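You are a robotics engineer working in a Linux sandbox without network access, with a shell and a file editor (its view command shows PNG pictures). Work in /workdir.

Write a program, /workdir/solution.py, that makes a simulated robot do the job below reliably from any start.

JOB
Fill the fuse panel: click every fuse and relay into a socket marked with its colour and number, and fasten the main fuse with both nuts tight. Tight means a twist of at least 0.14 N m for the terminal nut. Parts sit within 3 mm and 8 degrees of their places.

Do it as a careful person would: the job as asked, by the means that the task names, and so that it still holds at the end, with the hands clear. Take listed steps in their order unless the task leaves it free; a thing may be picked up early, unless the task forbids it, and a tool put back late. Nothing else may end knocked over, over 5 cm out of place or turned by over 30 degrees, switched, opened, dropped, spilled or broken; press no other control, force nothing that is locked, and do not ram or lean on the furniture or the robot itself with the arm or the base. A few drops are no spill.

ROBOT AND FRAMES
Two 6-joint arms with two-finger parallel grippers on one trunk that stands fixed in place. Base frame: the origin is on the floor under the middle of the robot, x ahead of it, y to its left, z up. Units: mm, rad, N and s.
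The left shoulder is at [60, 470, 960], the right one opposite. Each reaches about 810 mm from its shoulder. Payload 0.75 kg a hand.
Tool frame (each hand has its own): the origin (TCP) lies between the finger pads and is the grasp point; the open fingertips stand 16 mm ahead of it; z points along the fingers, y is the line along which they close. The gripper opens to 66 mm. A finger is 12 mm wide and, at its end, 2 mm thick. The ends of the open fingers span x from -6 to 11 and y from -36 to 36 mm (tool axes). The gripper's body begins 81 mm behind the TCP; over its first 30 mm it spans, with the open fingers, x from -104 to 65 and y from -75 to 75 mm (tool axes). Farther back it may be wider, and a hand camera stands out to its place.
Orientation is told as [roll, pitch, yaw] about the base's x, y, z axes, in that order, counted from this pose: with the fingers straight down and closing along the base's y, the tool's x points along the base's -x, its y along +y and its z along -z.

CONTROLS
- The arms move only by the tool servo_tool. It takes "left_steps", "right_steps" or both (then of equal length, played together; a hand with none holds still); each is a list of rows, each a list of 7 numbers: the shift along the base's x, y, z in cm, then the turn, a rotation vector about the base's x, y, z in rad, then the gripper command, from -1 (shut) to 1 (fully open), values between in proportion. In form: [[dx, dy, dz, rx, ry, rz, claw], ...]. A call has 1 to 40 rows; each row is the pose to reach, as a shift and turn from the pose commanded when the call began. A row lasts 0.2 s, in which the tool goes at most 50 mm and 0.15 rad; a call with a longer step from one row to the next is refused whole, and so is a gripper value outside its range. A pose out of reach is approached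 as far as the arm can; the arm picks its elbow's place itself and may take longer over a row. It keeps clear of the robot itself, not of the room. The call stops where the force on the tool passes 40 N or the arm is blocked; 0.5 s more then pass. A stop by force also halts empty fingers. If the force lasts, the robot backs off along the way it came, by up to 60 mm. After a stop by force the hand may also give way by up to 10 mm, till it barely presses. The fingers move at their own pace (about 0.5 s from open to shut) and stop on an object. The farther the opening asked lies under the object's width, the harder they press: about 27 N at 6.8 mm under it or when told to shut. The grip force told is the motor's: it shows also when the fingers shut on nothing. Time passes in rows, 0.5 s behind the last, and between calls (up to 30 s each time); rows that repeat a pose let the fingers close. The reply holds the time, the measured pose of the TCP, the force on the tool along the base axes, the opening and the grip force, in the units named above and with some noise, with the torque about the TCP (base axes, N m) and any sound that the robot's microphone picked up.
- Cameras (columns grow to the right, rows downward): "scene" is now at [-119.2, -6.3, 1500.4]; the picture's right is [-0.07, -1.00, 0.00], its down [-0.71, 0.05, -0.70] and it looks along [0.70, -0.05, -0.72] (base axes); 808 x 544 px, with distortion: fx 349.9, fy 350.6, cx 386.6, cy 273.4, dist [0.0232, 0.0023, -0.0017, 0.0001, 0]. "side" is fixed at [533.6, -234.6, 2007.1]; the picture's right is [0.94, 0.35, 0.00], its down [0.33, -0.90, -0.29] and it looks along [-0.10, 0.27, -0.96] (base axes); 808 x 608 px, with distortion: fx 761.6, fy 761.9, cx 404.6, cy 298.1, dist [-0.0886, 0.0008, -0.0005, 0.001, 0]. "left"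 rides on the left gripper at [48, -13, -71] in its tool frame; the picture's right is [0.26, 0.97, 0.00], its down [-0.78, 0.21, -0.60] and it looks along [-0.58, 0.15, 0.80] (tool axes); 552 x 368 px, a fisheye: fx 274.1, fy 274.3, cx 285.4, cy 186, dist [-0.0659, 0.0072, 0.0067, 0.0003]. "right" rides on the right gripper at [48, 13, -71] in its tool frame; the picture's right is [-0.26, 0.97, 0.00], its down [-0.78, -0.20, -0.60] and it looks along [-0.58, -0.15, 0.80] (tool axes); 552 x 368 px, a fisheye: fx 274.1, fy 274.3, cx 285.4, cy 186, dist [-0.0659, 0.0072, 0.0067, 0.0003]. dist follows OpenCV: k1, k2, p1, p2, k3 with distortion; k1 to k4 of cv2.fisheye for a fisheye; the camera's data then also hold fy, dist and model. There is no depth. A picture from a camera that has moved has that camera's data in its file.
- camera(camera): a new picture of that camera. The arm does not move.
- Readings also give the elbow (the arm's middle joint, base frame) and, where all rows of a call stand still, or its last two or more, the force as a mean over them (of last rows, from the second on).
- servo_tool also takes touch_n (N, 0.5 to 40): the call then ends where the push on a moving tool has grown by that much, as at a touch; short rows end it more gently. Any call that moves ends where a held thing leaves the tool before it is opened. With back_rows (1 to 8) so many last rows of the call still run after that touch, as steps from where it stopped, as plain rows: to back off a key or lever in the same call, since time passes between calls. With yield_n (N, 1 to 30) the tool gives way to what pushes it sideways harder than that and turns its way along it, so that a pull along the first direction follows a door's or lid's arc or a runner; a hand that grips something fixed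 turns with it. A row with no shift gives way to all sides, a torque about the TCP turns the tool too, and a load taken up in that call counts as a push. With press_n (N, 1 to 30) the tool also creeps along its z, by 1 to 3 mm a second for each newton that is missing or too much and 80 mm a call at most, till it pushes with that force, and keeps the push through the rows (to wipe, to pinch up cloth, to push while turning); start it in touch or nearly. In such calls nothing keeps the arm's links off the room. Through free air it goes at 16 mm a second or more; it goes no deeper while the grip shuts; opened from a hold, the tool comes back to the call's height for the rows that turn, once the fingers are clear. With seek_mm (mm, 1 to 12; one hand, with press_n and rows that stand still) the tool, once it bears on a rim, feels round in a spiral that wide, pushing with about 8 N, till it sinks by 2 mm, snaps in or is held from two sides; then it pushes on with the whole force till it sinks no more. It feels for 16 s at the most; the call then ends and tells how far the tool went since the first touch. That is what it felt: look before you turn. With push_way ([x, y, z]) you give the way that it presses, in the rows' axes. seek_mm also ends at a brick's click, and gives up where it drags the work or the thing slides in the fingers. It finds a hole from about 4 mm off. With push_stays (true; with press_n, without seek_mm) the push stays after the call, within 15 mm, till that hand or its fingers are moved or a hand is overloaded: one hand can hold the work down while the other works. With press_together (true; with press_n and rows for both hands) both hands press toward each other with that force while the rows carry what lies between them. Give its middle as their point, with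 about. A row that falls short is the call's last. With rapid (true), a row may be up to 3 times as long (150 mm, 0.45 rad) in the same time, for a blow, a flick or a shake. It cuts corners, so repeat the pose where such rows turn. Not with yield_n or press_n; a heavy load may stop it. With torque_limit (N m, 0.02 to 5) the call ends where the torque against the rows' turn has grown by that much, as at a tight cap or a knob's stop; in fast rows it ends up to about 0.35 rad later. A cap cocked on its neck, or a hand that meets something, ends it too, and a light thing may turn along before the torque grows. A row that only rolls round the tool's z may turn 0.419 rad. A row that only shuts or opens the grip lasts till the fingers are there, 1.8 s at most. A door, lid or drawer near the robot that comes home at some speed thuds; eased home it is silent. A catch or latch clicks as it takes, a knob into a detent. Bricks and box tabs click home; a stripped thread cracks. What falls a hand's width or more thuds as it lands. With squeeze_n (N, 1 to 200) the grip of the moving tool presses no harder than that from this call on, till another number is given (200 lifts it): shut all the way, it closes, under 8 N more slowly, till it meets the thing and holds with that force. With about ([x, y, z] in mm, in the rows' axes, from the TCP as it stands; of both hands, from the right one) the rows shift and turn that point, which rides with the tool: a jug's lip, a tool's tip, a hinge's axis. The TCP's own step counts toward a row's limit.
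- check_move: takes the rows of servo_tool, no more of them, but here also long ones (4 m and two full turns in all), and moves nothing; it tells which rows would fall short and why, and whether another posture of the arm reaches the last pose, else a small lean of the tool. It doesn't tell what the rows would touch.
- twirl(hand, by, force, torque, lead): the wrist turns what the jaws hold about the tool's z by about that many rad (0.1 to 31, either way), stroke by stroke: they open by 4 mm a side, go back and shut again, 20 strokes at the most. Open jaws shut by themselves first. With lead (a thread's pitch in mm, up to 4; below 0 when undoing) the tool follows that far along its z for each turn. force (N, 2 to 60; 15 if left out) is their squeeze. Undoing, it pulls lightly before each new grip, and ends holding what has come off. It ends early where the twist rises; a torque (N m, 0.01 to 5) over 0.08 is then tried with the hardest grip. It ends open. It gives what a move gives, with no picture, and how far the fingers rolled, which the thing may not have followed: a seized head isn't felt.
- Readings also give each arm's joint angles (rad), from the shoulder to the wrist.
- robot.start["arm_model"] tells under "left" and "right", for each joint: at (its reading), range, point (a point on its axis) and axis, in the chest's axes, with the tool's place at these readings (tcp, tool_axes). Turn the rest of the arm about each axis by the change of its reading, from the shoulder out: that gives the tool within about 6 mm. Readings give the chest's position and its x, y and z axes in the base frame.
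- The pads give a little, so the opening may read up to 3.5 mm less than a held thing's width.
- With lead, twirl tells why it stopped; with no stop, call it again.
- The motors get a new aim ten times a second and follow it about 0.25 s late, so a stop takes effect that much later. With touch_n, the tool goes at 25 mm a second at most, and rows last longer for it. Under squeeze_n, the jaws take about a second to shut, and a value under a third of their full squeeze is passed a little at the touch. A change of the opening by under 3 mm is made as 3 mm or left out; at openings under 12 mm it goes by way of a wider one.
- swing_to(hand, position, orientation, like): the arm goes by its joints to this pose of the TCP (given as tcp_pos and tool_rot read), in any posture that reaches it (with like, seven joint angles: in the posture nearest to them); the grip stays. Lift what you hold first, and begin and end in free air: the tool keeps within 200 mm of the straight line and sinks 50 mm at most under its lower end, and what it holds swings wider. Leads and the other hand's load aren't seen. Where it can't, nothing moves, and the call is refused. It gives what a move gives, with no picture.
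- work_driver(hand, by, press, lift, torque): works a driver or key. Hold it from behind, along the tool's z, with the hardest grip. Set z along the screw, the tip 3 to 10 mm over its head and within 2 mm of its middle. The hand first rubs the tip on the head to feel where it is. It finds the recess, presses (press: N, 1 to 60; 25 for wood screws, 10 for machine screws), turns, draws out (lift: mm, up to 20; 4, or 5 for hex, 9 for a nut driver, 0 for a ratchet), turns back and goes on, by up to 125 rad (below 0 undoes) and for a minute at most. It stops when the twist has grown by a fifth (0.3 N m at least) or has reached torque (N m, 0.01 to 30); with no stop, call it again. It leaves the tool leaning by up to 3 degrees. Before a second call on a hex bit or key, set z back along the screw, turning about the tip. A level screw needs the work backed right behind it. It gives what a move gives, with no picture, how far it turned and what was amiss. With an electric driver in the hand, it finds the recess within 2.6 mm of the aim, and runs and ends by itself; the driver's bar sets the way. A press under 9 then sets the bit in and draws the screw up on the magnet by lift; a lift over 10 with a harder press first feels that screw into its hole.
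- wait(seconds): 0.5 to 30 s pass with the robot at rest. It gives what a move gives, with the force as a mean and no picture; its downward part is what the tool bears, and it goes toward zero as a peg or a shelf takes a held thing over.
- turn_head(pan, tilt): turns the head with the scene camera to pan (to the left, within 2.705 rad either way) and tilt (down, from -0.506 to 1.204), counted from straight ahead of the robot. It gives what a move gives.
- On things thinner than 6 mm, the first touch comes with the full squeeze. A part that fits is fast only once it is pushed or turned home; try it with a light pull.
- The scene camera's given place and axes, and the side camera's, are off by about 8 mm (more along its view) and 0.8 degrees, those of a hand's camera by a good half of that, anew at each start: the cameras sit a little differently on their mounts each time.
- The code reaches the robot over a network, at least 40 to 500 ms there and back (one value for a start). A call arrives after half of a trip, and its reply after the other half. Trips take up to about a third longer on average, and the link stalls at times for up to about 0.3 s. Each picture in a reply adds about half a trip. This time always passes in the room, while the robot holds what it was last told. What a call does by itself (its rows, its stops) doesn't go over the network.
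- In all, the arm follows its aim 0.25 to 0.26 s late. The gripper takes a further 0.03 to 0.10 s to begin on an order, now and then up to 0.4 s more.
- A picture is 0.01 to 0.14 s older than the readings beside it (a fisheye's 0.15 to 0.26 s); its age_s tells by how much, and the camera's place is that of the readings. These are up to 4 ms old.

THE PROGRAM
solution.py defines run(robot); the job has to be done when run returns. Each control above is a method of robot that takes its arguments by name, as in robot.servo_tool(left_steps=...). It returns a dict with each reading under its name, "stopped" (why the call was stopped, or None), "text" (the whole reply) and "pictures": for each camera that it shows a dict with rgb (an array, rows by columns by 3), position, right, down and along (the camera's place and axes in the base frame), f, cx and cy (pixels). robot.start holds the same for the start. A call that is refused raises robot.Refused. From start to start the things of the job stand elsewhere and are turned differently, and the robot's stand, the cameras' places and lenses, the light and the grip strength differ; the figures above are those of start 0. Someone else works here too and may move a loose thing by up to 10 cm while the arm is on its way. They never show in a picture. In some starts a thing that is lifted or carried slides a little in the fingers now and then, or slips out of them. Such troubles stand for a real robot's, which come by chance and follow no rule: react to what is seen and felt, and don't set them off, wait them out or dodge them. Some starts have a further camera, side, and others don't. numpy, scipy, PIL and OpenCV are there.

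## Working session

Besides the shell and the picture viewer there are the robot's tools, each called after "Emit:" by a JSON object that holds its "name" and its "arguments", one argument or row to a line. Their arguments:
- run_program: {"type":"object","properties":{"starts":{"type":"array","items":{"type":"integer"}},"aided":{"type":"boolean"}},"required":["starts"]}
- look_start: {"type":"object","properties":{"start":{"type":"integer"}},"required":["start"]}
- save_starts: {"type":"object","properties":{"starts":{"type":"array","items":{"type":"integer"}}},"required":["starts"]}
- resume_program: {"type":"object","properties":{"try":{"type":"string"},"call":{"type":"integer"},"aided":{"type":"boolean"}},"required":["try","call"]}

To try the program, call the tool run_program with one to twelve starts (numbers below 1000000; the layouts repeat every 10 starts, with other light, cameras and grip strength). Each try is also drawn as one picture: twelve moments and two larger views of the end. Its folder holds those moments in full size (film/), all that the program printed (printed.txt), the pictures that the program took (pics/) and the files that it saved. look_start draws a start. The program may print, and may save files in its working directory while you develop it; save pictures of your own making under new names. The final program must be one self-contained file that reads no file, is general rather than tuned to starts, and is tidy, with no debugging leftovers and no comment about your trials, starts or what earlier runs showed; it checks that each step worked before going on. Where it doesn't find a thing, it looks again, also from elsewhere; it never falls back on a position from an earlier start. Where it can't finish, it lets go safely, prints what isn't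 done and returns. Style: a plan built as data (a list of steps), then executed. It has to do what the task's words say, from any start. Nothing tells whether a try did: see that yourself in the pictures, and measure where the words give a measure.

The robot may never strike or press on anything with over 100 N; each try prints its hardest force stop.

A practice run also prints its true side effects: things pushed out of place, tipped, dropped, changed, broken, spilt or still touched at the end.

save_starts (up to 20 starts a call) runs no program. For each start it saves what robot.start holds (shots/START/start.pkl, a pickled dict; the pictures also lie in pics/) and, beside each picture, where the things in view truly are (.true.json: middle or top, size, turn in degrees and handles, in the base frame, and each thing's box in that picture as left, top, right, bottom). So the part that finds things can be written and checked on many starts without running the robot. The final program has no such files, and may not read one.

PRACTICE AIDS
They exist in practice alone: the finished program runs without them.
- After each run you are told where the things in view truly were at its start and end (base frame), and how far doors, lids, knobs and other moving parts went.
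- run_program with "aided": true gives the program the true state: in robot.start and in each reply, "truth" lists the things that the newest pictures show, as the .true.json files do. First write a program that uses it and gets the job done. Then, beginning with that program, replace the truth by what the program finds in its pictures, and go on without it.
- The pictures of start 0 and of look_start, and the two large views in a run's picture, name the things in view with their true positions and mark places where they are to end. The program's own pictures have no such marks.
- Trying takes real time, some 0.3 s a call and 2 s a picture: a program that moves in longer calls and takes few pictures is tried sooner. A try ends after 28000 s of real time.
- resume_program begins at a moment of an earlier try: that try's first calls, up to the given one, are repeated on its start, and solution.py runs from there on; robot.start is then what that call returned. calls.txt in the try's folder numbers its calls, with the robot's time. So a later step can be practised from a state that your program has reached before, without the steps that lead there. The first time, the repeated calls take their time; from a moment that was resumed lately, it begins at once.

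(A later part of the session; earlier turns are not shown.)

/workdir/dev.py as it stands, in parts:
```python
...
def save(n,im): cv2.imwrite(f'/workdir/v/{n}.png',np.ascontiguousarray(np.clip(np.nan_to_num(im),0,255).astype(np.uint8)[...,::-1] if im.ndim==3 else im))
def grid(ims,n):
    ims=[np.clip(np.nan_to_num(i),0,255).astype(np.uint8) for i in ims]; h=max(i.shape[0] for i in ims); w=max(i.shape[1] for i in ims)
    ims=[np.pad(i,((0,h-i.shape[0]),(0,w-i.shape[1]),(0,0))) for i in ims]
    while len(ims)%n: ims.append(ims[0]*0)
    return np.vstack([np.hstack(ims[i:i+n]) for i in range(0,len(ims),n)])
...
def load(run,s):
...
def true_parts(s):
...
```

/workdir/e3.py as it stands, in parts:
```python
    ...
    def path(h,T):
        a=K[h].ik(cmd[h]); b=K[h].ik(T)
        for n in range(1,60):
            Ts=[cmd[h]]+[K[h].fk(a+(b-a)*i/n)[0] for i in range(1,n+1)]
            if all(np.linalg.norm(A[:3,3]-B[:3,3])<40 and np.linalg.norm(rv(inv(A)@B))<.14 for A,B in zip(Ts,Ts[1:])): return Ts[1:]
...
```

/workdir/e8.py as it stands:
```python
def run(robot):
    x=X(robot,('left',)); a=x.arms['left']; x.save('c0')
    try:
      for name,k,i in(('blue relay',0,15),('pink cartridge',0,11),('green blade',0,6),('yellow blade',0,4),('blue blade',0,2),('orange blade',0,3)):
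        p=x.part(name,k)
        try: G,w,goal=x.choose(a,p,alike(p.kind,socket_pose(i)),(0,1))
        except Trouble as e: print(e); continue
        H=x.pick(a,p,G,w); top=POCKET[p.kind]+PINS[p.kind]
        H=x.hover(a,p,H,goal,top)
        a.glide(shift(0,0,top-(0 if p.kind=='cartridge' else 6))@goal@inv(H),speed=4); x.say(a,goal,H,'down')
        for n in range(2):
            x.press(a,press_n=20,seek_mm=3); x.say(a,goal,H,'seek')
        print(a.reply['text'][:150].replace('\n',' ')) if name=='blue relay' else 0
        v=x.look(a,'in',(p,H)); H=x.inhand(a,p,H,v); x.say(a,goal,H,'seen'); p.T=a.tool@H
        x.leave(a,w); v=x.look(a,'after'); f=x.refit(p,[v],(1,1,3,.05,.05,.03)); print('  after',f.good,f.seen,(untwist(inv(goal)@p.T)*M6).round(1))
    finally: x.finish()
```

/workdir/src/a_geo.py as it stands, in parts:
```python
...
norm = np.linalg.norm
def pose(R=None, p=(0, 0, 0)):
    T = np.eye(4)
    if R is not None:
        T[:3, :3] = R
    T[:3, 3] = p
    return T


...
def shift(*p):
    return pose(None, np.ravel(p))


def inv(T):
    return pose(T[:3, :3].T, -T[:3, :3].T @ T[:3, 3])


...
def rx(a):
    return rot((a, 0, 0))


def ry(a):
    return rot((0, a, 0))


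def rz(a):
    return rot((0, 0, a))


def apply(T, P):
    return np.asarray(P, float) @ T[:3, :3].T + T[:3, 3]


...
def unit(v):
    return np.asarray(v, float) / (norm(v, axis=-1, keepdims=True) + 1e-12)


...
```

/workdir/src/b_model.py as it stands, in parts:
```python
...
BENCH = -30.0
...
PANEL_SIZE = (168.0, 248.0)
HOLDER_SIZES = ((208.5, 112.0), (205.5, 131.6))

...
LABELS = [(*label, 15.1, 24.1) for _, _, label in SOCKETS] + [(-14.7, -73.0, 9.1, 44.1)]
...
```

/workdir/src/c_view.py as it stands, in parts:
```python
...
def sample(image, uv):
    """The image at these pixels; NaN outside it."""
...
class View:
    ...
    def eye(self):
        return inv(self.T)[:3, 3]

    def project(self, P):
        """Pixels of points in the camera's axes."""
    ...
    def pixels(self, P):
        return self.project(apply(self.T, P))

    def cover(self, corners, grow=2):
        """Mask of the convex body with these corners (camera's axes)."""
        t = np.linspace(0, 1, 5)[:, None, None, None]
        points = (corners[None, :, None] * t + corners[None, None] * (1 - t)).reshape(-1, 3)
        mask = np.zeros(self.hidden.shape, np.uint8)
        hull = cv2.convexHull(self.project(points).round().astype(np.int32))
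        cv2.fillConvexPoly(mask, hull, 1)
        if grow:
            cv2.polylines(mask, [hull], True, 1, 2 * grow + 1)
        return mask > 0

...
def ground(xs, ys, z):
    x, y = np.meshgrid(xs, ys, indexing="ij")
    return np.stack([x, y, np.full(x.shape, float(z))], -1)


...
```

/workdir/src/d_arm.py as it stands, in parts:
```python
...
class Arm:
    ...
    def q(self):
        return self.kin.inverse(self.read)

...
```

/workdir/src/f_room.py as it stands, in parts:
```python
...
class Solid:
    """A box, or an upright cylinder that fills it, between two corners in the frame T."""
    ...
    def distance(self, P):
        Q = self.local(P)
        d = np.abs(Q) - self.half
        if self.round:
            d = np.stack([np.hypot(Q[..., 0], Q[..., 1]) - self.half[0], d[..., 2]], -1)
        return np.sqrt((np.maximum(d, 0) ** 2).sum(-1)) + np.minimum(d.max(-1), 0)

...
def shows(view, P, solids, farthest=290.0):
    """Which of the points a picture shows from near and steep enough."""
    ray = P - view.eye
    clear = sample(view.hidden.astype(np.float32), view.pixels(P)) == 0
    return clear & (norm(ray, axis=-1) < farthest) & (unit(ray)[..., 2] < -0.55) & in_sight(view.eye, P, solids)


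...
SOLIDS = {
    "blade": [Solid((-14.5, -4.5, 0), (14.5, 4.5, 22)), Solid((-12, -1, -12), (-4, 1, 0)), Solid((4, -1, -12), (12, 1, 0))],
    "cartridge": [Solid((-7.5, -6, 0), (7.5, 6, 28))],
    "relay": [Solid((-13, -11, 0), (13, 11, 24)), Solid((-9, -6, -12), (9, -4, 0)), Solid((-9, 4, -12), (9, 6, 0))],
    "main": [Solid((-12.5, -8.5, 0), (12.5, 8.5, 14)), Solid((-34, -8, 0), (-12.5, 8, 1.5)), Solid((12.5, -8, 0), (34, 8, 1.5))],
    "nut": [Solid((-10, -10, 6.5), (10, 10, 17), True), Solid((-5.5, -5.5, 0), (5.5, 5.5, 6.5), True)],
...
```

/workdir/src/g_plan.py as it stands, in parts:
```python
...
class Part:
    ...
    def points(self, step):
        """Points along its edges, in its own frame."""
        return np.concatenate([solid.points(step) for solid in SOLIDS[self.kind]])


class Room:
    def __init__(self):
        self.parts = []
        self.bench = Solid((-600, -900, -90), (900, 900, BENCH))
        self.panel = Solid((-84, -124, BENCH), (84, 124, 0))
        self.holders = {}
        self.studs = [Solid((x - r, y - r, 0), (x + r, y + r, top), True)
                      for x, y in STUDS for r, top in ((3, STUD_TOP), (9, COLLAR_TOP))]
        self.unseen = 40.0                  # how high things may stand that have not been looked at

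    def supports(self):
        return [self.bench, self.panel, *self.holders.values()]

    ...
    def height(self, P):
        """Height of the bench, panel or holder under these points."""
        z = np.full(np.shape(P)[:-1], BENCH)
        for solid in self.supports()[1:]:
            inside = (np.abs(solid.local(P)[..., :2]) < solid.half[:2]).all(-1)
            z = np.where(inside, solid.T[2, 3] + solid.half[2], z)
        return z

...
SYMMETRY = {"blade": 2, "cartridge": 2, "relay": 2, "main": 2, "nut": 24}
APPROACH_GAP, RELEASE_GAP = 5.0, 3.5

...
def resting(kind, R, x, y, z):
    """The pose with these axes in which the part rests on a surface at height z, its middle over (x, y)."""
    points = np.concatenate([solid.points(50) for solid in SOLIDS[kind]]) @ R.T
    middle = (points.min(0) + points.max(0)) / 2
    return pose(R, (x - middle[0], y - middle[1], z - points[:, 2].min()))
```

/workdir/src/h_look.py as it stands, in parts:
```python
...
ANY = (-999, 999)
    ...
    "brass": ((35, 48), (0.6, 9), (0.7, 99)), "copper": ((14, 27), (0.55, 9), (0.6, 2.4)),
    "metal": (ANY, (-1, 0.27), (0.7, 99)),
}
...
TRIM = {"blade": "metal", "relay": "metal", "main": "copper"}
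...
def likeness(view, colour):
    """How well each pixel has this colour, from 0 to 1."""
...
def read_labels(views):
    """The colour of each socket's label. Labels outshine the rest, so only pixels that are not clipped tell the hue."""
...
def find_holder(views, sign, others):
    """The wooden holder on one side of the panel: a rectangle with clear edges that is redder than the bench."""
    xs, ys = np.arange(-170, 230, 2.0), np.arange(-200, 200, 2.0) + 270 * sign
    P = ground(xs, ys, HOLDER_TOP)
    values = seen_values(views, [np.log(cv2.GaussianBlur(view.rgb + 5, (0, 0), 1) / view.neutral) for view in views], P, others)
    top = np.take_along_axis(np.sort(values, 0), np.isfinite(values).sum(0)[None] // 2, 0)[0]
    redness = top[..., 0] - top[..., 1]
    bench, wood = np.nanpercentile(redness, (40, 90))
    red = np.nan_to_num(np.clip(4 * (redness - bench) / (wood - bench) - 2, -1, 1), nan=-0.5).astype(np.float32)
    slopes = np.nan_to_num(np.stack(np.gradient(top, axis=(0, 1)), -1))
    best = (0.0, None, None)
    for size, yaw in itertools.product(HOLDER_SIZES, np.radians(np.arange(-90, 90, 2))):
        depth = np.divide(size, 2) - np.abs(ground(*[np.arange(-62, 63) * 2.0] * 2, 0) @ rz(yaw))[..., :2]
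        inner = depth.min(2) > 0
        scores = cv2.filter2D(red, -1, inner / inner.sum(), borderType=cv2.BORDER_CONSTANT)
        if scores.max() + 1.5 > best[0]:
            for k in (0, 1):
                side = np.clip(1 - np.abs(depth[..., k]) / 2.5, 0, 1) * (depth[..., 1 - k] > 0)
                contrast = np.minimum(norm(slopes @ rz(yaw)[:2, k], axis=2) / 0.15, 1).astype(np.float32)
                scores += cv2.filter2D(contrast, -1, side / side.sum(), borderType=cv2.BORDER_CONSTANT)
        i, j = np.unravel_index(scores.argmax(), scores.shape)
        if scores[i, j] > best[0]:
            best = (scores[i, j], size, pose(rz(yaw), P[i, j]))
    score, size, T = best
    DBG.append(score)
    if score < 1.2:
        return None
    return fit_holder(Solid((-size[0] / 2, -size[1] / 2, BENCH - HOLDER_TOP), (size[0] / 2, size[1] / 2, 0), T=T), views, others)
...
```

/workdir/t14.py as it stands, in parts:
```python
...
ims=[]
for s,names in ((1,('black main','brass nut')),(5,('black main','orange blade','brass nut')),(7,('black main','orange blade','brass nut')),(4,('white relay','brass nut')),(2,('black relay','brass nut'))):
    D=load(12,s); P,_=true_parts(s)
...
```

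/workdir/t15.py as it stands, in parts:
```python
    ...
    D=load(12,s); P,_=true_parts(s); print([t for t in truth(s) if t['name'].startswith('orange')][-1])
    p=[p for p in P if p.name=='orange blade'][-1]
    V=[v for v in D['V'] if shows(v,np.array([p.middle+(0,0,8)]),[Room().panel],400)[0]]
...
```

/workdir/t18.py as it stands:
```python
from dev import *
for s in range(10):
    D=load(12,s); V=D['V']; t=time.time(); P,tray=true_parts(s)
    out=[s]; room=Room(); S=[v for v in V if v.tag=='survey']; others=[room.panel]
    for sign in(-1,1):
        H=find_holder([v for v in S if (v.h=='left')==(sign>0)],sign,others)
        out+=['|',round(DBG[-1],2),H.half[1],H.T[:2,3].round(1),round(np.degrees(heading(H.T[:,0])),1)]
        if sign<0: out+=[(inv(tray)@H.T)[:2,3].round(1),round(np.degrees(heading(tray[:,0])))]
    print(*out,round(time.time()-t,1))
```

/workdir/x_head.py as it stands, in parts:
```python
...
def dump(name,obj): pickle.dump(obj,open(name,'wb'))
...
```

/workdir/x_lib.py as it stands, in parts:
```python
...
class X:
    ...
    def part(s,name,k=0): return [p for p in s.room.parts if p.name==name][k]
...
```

```bash
cd /workdir; sed -i 's|cv2.filter2D(red, -1, inner / inner.sum(), |cv2.filter2D(red, -1, inner / 4000, |; s/if score < 1.2:/if score < 1.6:/' src/h_look.py; python t18.py | cut -c1-110
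cat >> src/h_look.py <<'E'
def blobs(views, room, colour, masks, most=8):
    """Places on the bench where this colour shows, the likeliest first."""
    found = []
    for view, known in zip(views, masks):
        patch = ((likeness(view, colour) > 0.5) & known).astype(np.uint8)
        depth = cv2.distanceTransform(cv2.morphologyEx(patch, cv2.MORPH_CLOSE, np.ones((5, 5), np.uint8)), cv2.DIST_L2, 3)
        depth = cv2.GaussianBlur(depth, (0, 0), 1.5)
        for row, column in np.argwhere((depth > 2.2) & (depth == ndimage.maximum_filter(depth, 17))):
            ray = view.ray(column, row)
            P = view.eye + ray * ((np.arange(36, BENCH, -2.0) - view.eye[2]) / min(ray[2], -0.01))[:, None]
            p = P[np.argmax(P[:, 2] < room.height(P) + 10)]
            radius = depth[row, column] * norm(p - view.eye) / view.f[0]
            if ray[2] < -0.45 and radius < 24 and -175 < p[0] < 230:
                found.append((*p, min(radius, 6) / max(norm(p - view.eye), 150)))
    found, places = np.array(found).reshape(-1, 4), []
    while len(found) and len(places) < most:
        near = norm(found[:, None, :2] - found[:, :2], axis=2) < 14
        group = near[(near @ found[:, 3]).argmax()]
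        places.append(np.average(found[group, :3], 0, found[group, 3]))
        found = found[~group]
    return places


def unexplained(view, room, colour, but=None):
    """Mask of the pixels that neither the fingers, a known part nor a label of this colour account for."""
    solids = [solid for part in room.parts if part is not but for solid in part.solids()] + room.studs
    solids += [Solid((x - a / 2, y - b / 2, 0), (x + a / 2, y + b / 2, 0.1))
               for (x, y, a, b), label in zip(LABELS, room.labels + ["white"]) if colour in (label, "white")]
    known = ~view.hidden
    for solid in solids:
        corners = apply(view.T, solid.points(99))
        if corners[:, 2].min() > 10:
            known &= ~view.cover(corners, 1)
    return known


class Outline:
    """Judges poses of a part near a place by how its silhouette covers the pixels of its colours."""

    def __init__(self, kind, colour, place, views, masks, room):
        self.kind, self.place, self.floor, self.windows = kind, place, room.height(place), []
        steep = [-unit(place - view.eye)[2] / norm(place - view.eye) for view in views]
        for k in np.argsort(steep)[::-1]:
            view, known = views[k], masks[k]
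            if len(self.windows) == 4 or not shows(view, place + ground((-9, 9), (-9, 9), 3), room.supports()[1:], 400).any():
                continue
            for solid in room.supports()[1:]:
                top = solid.T[2, 3] + solid.half[2]
                if top > self.floor + 1 and solid.distance(place) < 50:
                    rows, columns = np.indices(known.shape)[:, ::4, ::4]
                    hit = view.eye + view.ray(columns, rows) * ((top - view.eye[2]) / view.ray(columns, rows)[..., 2:])
                    behind = (solid.distance(hit) < 0.5).repeat(4, 0).repeat(4, 1)
                    known = known & ~behind[:len(known), :known.shape[1]]
            zoom = norm(place - view.eye) / view.f[0]
            warp = np.c_[np.eye(2) * zoom, 60 - zoom * view.pixels(place)]
            cut = lambda image: cv2.warpAffine(image.astype(np.float32), warp, (120, 120))
            known, body = cut(known), cv2.morphologyEx(cut(likeness(view, colour)), cv2.MORPH_CLOSE, disc(2.6))
            trim = cut(likeness(view, TRIM.get(kind, colour)))
            self.windows.append((view, warp, (2 * body - 1) * known, (2 * trim - 1) * known, known[45:75, 45:75].mean()))

    def best(self, R, heights):
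        """The best score and pose for these axes, with the body's middle at one of the heights."""
        T = pose(R, (*self.place[:2], np.median(heights))) @ inv(SOLIDS[self.kind][0].T)
        middle = (*self.place[:2], np.median(heights))
        middles = np.array([ground(*[np.arange(-21, 22, 1.5)] * 2, z) + self.place * (1, 1, 0) for z in heights])
        total = np.zeros(middles.shape[:-1])
        for view, warp, body, trim, _ in self.windows:
            masks = []
            for solid in SOLIDS[self.kind]:
                P = apply(T, solid.points(99))
                P[:, 2] = np.maximum(P[:, 2], min(self.floor, middle[2]))
                corners = (view.pixels(P) - view.pixels(middle)) * warp[0, 0] + 42
                masks.append(cv2.fillConvexPoly(np.zeros((85, 85), np.uint8), cv2.convexHull((8 * corners).astype(np.int32)), 1, shift=3))
            rest = np.any(masks[1:] + [0 * masks[0]], 0) & (masks[0] == 0)
            ring = (cv2.dilate(masks[0], disc(4)) > masks[0]) & ~(rest & (self.kind == "nut"))
            scores = cv2.filter2D(body, -1, 0.5 * masks[0] / masks[0].sum() - 0.5 * ring / ring.sum(), borderType=cv2.BORDER_CONSTANT)
            if rest.any():
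                scores += cv2.filter2D(trim, -1, 0.15 * rest / max(rest.sum(), 150), borderType=cv2.BORDER_CONSTANT)
            total += np.nan_to_num(sample(scores, view.pixels(middles) @ warp[:, :2].T + warp[:, 2]))
        index = np.unravel_index(total.argmax(), total.shape)
        return total[index] / (0.3 + sum(window[4] for window in self.windows)), shift(middles[index] - middle) @ T


def disc(radius):
    return (np.hypot(*np.indices([2 * int(radius) + 1] * 2) - int(radius)) <= radius).astype(np.uint8)


def detect(kind, colour, views, room, but=None, faces=None):
    """Poses, with scores, in which a part of this kind and colour shows where no known part does; best first."""
    masks = [unexplained(view, room, colour, but) for view in views]
    found = []
    for place in blobs(views, room, "green" if kind == "main" else colour, masks):
        outline = Outline(kind, colour, place, views, masks, room)
        tries = []
        for face, period in FACES[kind][:faces]:
            rest = resting(kind, face, 0, 0, outline.floor) @ SOLIDS[kind][0].T
            heights = rest[2, 3] + np.array([-14, -7, 0, 7, 14])
            tries += [outline.best(rz(yaw) @ face, heights[heights > BENCH]) for yaw in np.radians(np.arange(0, period, 20))]
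        found.append((max(tries, key=lambda pair: pair[0]), outline))
    return sorted(found, key=lambda pair: -pair[0][0])
E
python - <<'E'
c=open('/workdir/src/c_view.py').read()
c=c.replace('''    def cover(self''','''    def ray(self, column, row):
        """World direction in which a fisheye's pixel looks."""
        d = (np.stack([column, row], -1) - self.c) / self.f
        angles = np.linspace(0, 1.4, 50)
        radii = (self.project(np.c_[np.sin(angles), 0 * angles, np.cos(angles)])[:, 0] - self.c[0]) / self.f[0]
        angle = np.interp(norm(d, axis=-1), radii, angles)[..., None]
        return np.concatenate([unit(d) * np.sin(angle), np.cos(angle)], -1) @ self.T[:3, :3]

    def cover(self''')
c=c.replace('''        t = np.linspace(0, 1, 5)[:, None, None, None]
''','''        t = np.linspace(0, 0.5, 3)[:, None, None, None]
''')
open('/workdir/src/c_view.py','w').write(c)
c=open('/workdir/src/g_plan.py').read()
c=c.replace('''APPROACH_GAP, REL''','''# Ways to rest, the usual one first: the part's axes, and the degrees after which a turn looks the same.
UPRIGHT, ON_FACE, ON_SIDE, ON_HEAD = np.eye(3), rx(np.pi / 2), ry(np.pi / 2), rx(np.pi)
FACES = {"blade": [(ON_FACE, 360), (ON_SIDE, 360), (ON_HEAD, 180)],
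         "cartridge": [(UPRIGHT, 180), (ON_FACE, 360), (ON_SIDE, 360), (ON_HEAD, 180)],
         "relay": [(UPRIGHT, 180), (ON_FACE, 360), (ON_SIDE, 360), (ON_HEAD, 180)],
         "main": [(UPRIGHT, 180), (ON_FACE, 360), (ON_HEAD, 180)],
         "nut": [(UPRIGHT, 1), (ON_FACE, 360), (ON_HEAD, 1)]}
APPROACH_GAP, REL''')
c=c.replace('''        self.holders = {}
''','''        self.holders, self.labels = [], []
''').replace("*self.holders.values()","*self.holders")
open('/workdir/src/g_plan.py','w').write(c)
E
cat > t20.py <<'E'
from dev import *
import os
def scene(s):
    D=load(12,s); V=D['V']; room=Room(); S=[v for v in V if v.tag=='survey']; f=f'/tmp/h{s}.pkl'
    if not os.path.exists(f): pickle.dump((read_labels([v for v in V if v.tag=='cal']),[(H.T,H.half) for H in (find_holder([v for v in S if (v.h=='left')==(sign>0)],sign,[room.panel]) for sign in(1,-1))]),open(f,'wb'))
    room.labels,hs=pickle.load(open(f,'rb')); room.holders=[Solid(-h,h,T=T) for T,h in hs]; return D,S,room
if __name__=='__main__':
  for s in map(int,sys.argv[1:]):
    D,S,room=scene(s); P,_=true_parts(s); t=time.time(); out=[]
    for name in dict.fromkeys(p.name for p in P):
        Q=[p for p in P if p.name==name]; r=detect(Q[0].kind,Q[0].colour,S,room,faces=1); o=[]
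        for (sc,T),_ in r[:len(Q)+1]:
            d=min(norm(Part(Q[0].kind,'',T).middle[:2]-q.middle[:2]) for q in Q); o.append(f'{sc:.2f}'+('' if d<9 else f'x{d:.0f}'))
        out.append(name[:2]+name.split()[1][:2]+' '+'/'.join(o))
    print(s,round(time.time()-t),'; '.join(out))
E
python t20.py 0 4
```

```text
0 | 2.49 65.8 [   2.3 -217.8] -6.9 [0.6 2.7] -7 | 2.3 56.0 [  3.9 215.1] -0.1 5.3
1 | 2.38 65.8 [  48.1 -226.7] 9.6 [-0.6  1. ] 10 | 2.5 56.0 [  4.2 215.4] -0.1 4.2
2 | 2.37 65.8 [   1.8 -224. ] 12.8 [1.9 1.6] 12 | 2.48 56.0 [  4.3 215.1] -0.1 4.8
3 | 2.25 65.8 [  -5.9 -237.6] -2.7 [-6.8  1.1] -3 | 2.74 56.0 [  4.5 215.2] 0.0 4.5
4 | 2.54 65.8 [  10.3 -222.9] -8.2 [-1.2  1.6] -8 | 2.85 65.8 [ -0.7 220.6] 2.6 4.1
5 | 2.33 65.8 [  -3.1 -216.3] 6.6 [1.8 2.1] 7 | 2.64 56.0 [  4.  215.3] -0.2 5.1
6 | 2.43 65.8 [  59.1 -227.6] 8.9 [0.1 1.7] 8 | 2.44 56.0 [  4.7 215.4] -0.0 4.3
7 | 2.44 65.8 [  85.  -219.6] 4.5 [-1.7  2.1] 4 | 2.56 56.0 [  4.5 215.3] -0.1 5.2
8 | 2.55 65.8 [  31.5 -206.7] -0.4 [-1.5  2.3] 0 | 2.45 56.0 [  4.8 215.4] 0.0 3.6
9 | 2.31 65.8 [  41.6 -240.3] 5.2 [-0.7 -6.9] 5 | 2.5 56.0 [  4.8 215.2] -0.0 3.7
0 27 blma 0.37/0.22x188; grbl 0.78/0.73/0.20x539; yebl 0.72x13/0.63/0.24x394; blbl 0.70/0.49x511; orbl 0.85/0.74/0.21x109; rebl 0.74/0.61x701; pica 0.56/0.53; yeca 0.51/0.48x584; grca 0.52x595/0.51x539; reca 0.50/0.45x447; blre 0.32x205/0.32x257/0.31x271; whre 0.56/0.34x125; blre 0.58/0.54; brnu 0.69/0.65/0.34x520
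4 22 blma 0.50/0.20x194; grbl 0.81/0.80/0.46x46; yebl 0.60/0.56/0.23x68; blbl 0.79/0.34x490; orbl 0.46/0.42/0.40; rebl 0.72/0.14x640; pica 0.38/0.29; yeca 0.36x326/0.35x530; grca 0.49x364/0.49; reca 0.45x561/0.44; blre 0.31/0.31x145/0.30; whre 0.62/0.30x147; blre 0.50x495/0.40; brnu 0.66/0.64/0.25x532
```

```bash
cd /workdir; python - <<'E'
c=open('src/b_model.py').read()
c=c.replace("HOLDER_SIZES = ((208.5, 112.0), (205.5, 131.6))","""# The two wooden holders: size of the top, and middles of the slots in it.
HOLDERS = (((208.5, 112.0), [(x, y) for x in (35.8, -20.2, -76.2) for y in (40, 0, -40) if (x, y) != (35.8, -40)]),
           ((205.5, 131.6), []))""")
open('src/b_model.py','w').write(c)
c=open('src/h_look.py').read()
i,j=c.index("    slopes = np.nan_to_num(np.stack"),c.index("    score, size, T = best")
c=c[:i]+'''    slopes = np.nan_to_num(np.stack(np.gradient(top, axis=(0, 1)), -1))
    groove = np.clip(ndimage.black_tophat(np.nan_to_num(top[..., 0]), 4) / 0.35, 0, 1)
    mean = lambda image, kernel: cv2.filter2D(np.float32(image), -1, kernel / kernel.sum(), borderType=cv2.BORDER_CONSTANT)
    best = (0.0, None, None)
    for (size, slots), yaw in itertools.product(HOLDERS, np.radians(np.arange(-180, 180, 2))):
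        Q = (ground(*[np.arange(-62, 63) * 2.0] * 2, 0) @ rz(yaw))[..., :2]
        depth = np.divide(size, 2) - np.abs(Q)
        scores = mean(red, depth.min(2) > 0)
        scores += mean(groove, np.any([(np.abs(Q - slot) < (12, 1.3)).all(2) for slot in slots], 0)) if slots else 0.4
        if scores.max() + 1.5 > best[0]:
            for k in (0, 1):
                side = np.clip(1 - np.abs(depth[..., k]) / 2.5, 0, 1) * (depth[..., 1 - k] > 0)
                scores += mean(np.minimum(norm(slopes @ rz(yaw)[:2, k], axis=2) / 0.15, 1), side)
        i, j = np.unravel_index(scores.argmax(), scores.shape)
        if scores[i, j] > best[0]:
            best = (scores[i, j], size, pose(rz(yaw), P[i, j]))
'''+c[j:]
c=c.replace('''            known, body = cut(known), cv2.morphologyEx(cut(likeness(view, colour)), cv2.MORPH_CLOSE, disc(2.6))
''','''            known, body = cut(known), cut(likeness(view, colour))
            printed = np.minimum(cv2.morphologyEx(body, cv2.MORPH_CLOSE, disc(8)), cut(likeness(view, "ink")))
            body = cv2.morphologyEx(np.maximum(body, printed), cv2.MORPH_CLOSE, disc(2))
''')
c=c.replace('''"metal": (ANY, (-1, 0.27), (0.7, 99)),''','''"metal": (ANY, (-1, 0.27), (0.7, 99)), "ink": (ANY, (-1, 0.35), (-1, 99)),''')
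open('src/h_look.py','w').write(c)
E
rm /tmp/h?.pkl; python t18.py | cut -c1-110
cat > t21.py <<'E'
from t20 import *
ims=[]
for s in (0,4):
  D,S,room=scene(s); P,_=true_parts(s)
  for name in('black relay','black main','pink cartridge','blue relay','white relay','orange blade'):
    p=[p for p in P if p.name==name][-1]; masks=[unexplained(v,room,p.colour) for v in S]; o=Outline(p.kind,p.colour,p.middle,S,masks,room)
    for v,warp,body,trim,w in o.windows[:2]: ims.append(np.hstack([cv2.warpAffine(v.rgb,warp,(120,120)),np.repeat((body*127+127)[...,None],3,2)])[20:100])
save('a',cv2.resize(grid(ims,4),None,fx=1.4,fy=1.4))
E
python t21.py
```

```text
0 | 2.46 65.8 [   2.3 -217.8] -6.9 [0.6 2.7] -7 | 3.05 56.0 [  3.9 215.1] -0.1 9.8
1 | 2.41 65.8 [  48.1 -226.8] -170.4 [-0.6  1. ] 10 | 3.2 56.0 [  4.2 215.4] -0.1 8.0
2 | 2.33 65.8 [   1.8 -224. ] -167.2 [1.9 1.6] 12 | 3.09 56.0 [  4.3 215.1] -0.1 9.0
3 | 2.31 65.8 [  -5.9 -237.6] -2.7 [-6.8  1.1] -3 | 3.34 56.0 [  4.5 215.2] 0.0 9.6
4 | 2.54 65.8 [  10.3 -222.9] -8.2 [-1.2  1.6] -8 | 3.31 56.0 [ -1.8 210.6] 2.6 8.6
5 | 2.41 65.8 [  -3.1 -216.3] -173.4 [1.8 2.1] 7 | 3.29 56.0 [  4.  215.3] -0.2 6.3
6 | 2.4 65.8 [  59.1 -227.6] -171.1 [0.1 1.7] 8 | 3.14 56.0 [  4.7 215.4] -0.0 9.3
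7 | 2.45 65.8 [  85.  -219.6] -175.5 [-1.7  2.2] 4 | 3.26 56.0 [  4.5 215.3] -0.1 8.9
8 | 2.61 65.8 [  31.5 -206.7] 179.6 [-1.5  2.3] 0 | 3.33 56.0 [  4.8 215.4] 0.0 7.5
9 | 2.35 65.8 [  40.7 -230.6] -174.9 [-0.8  2.7] 5 | 3.09 56.0 [  4.8 215.2] -0.0 8.4
```

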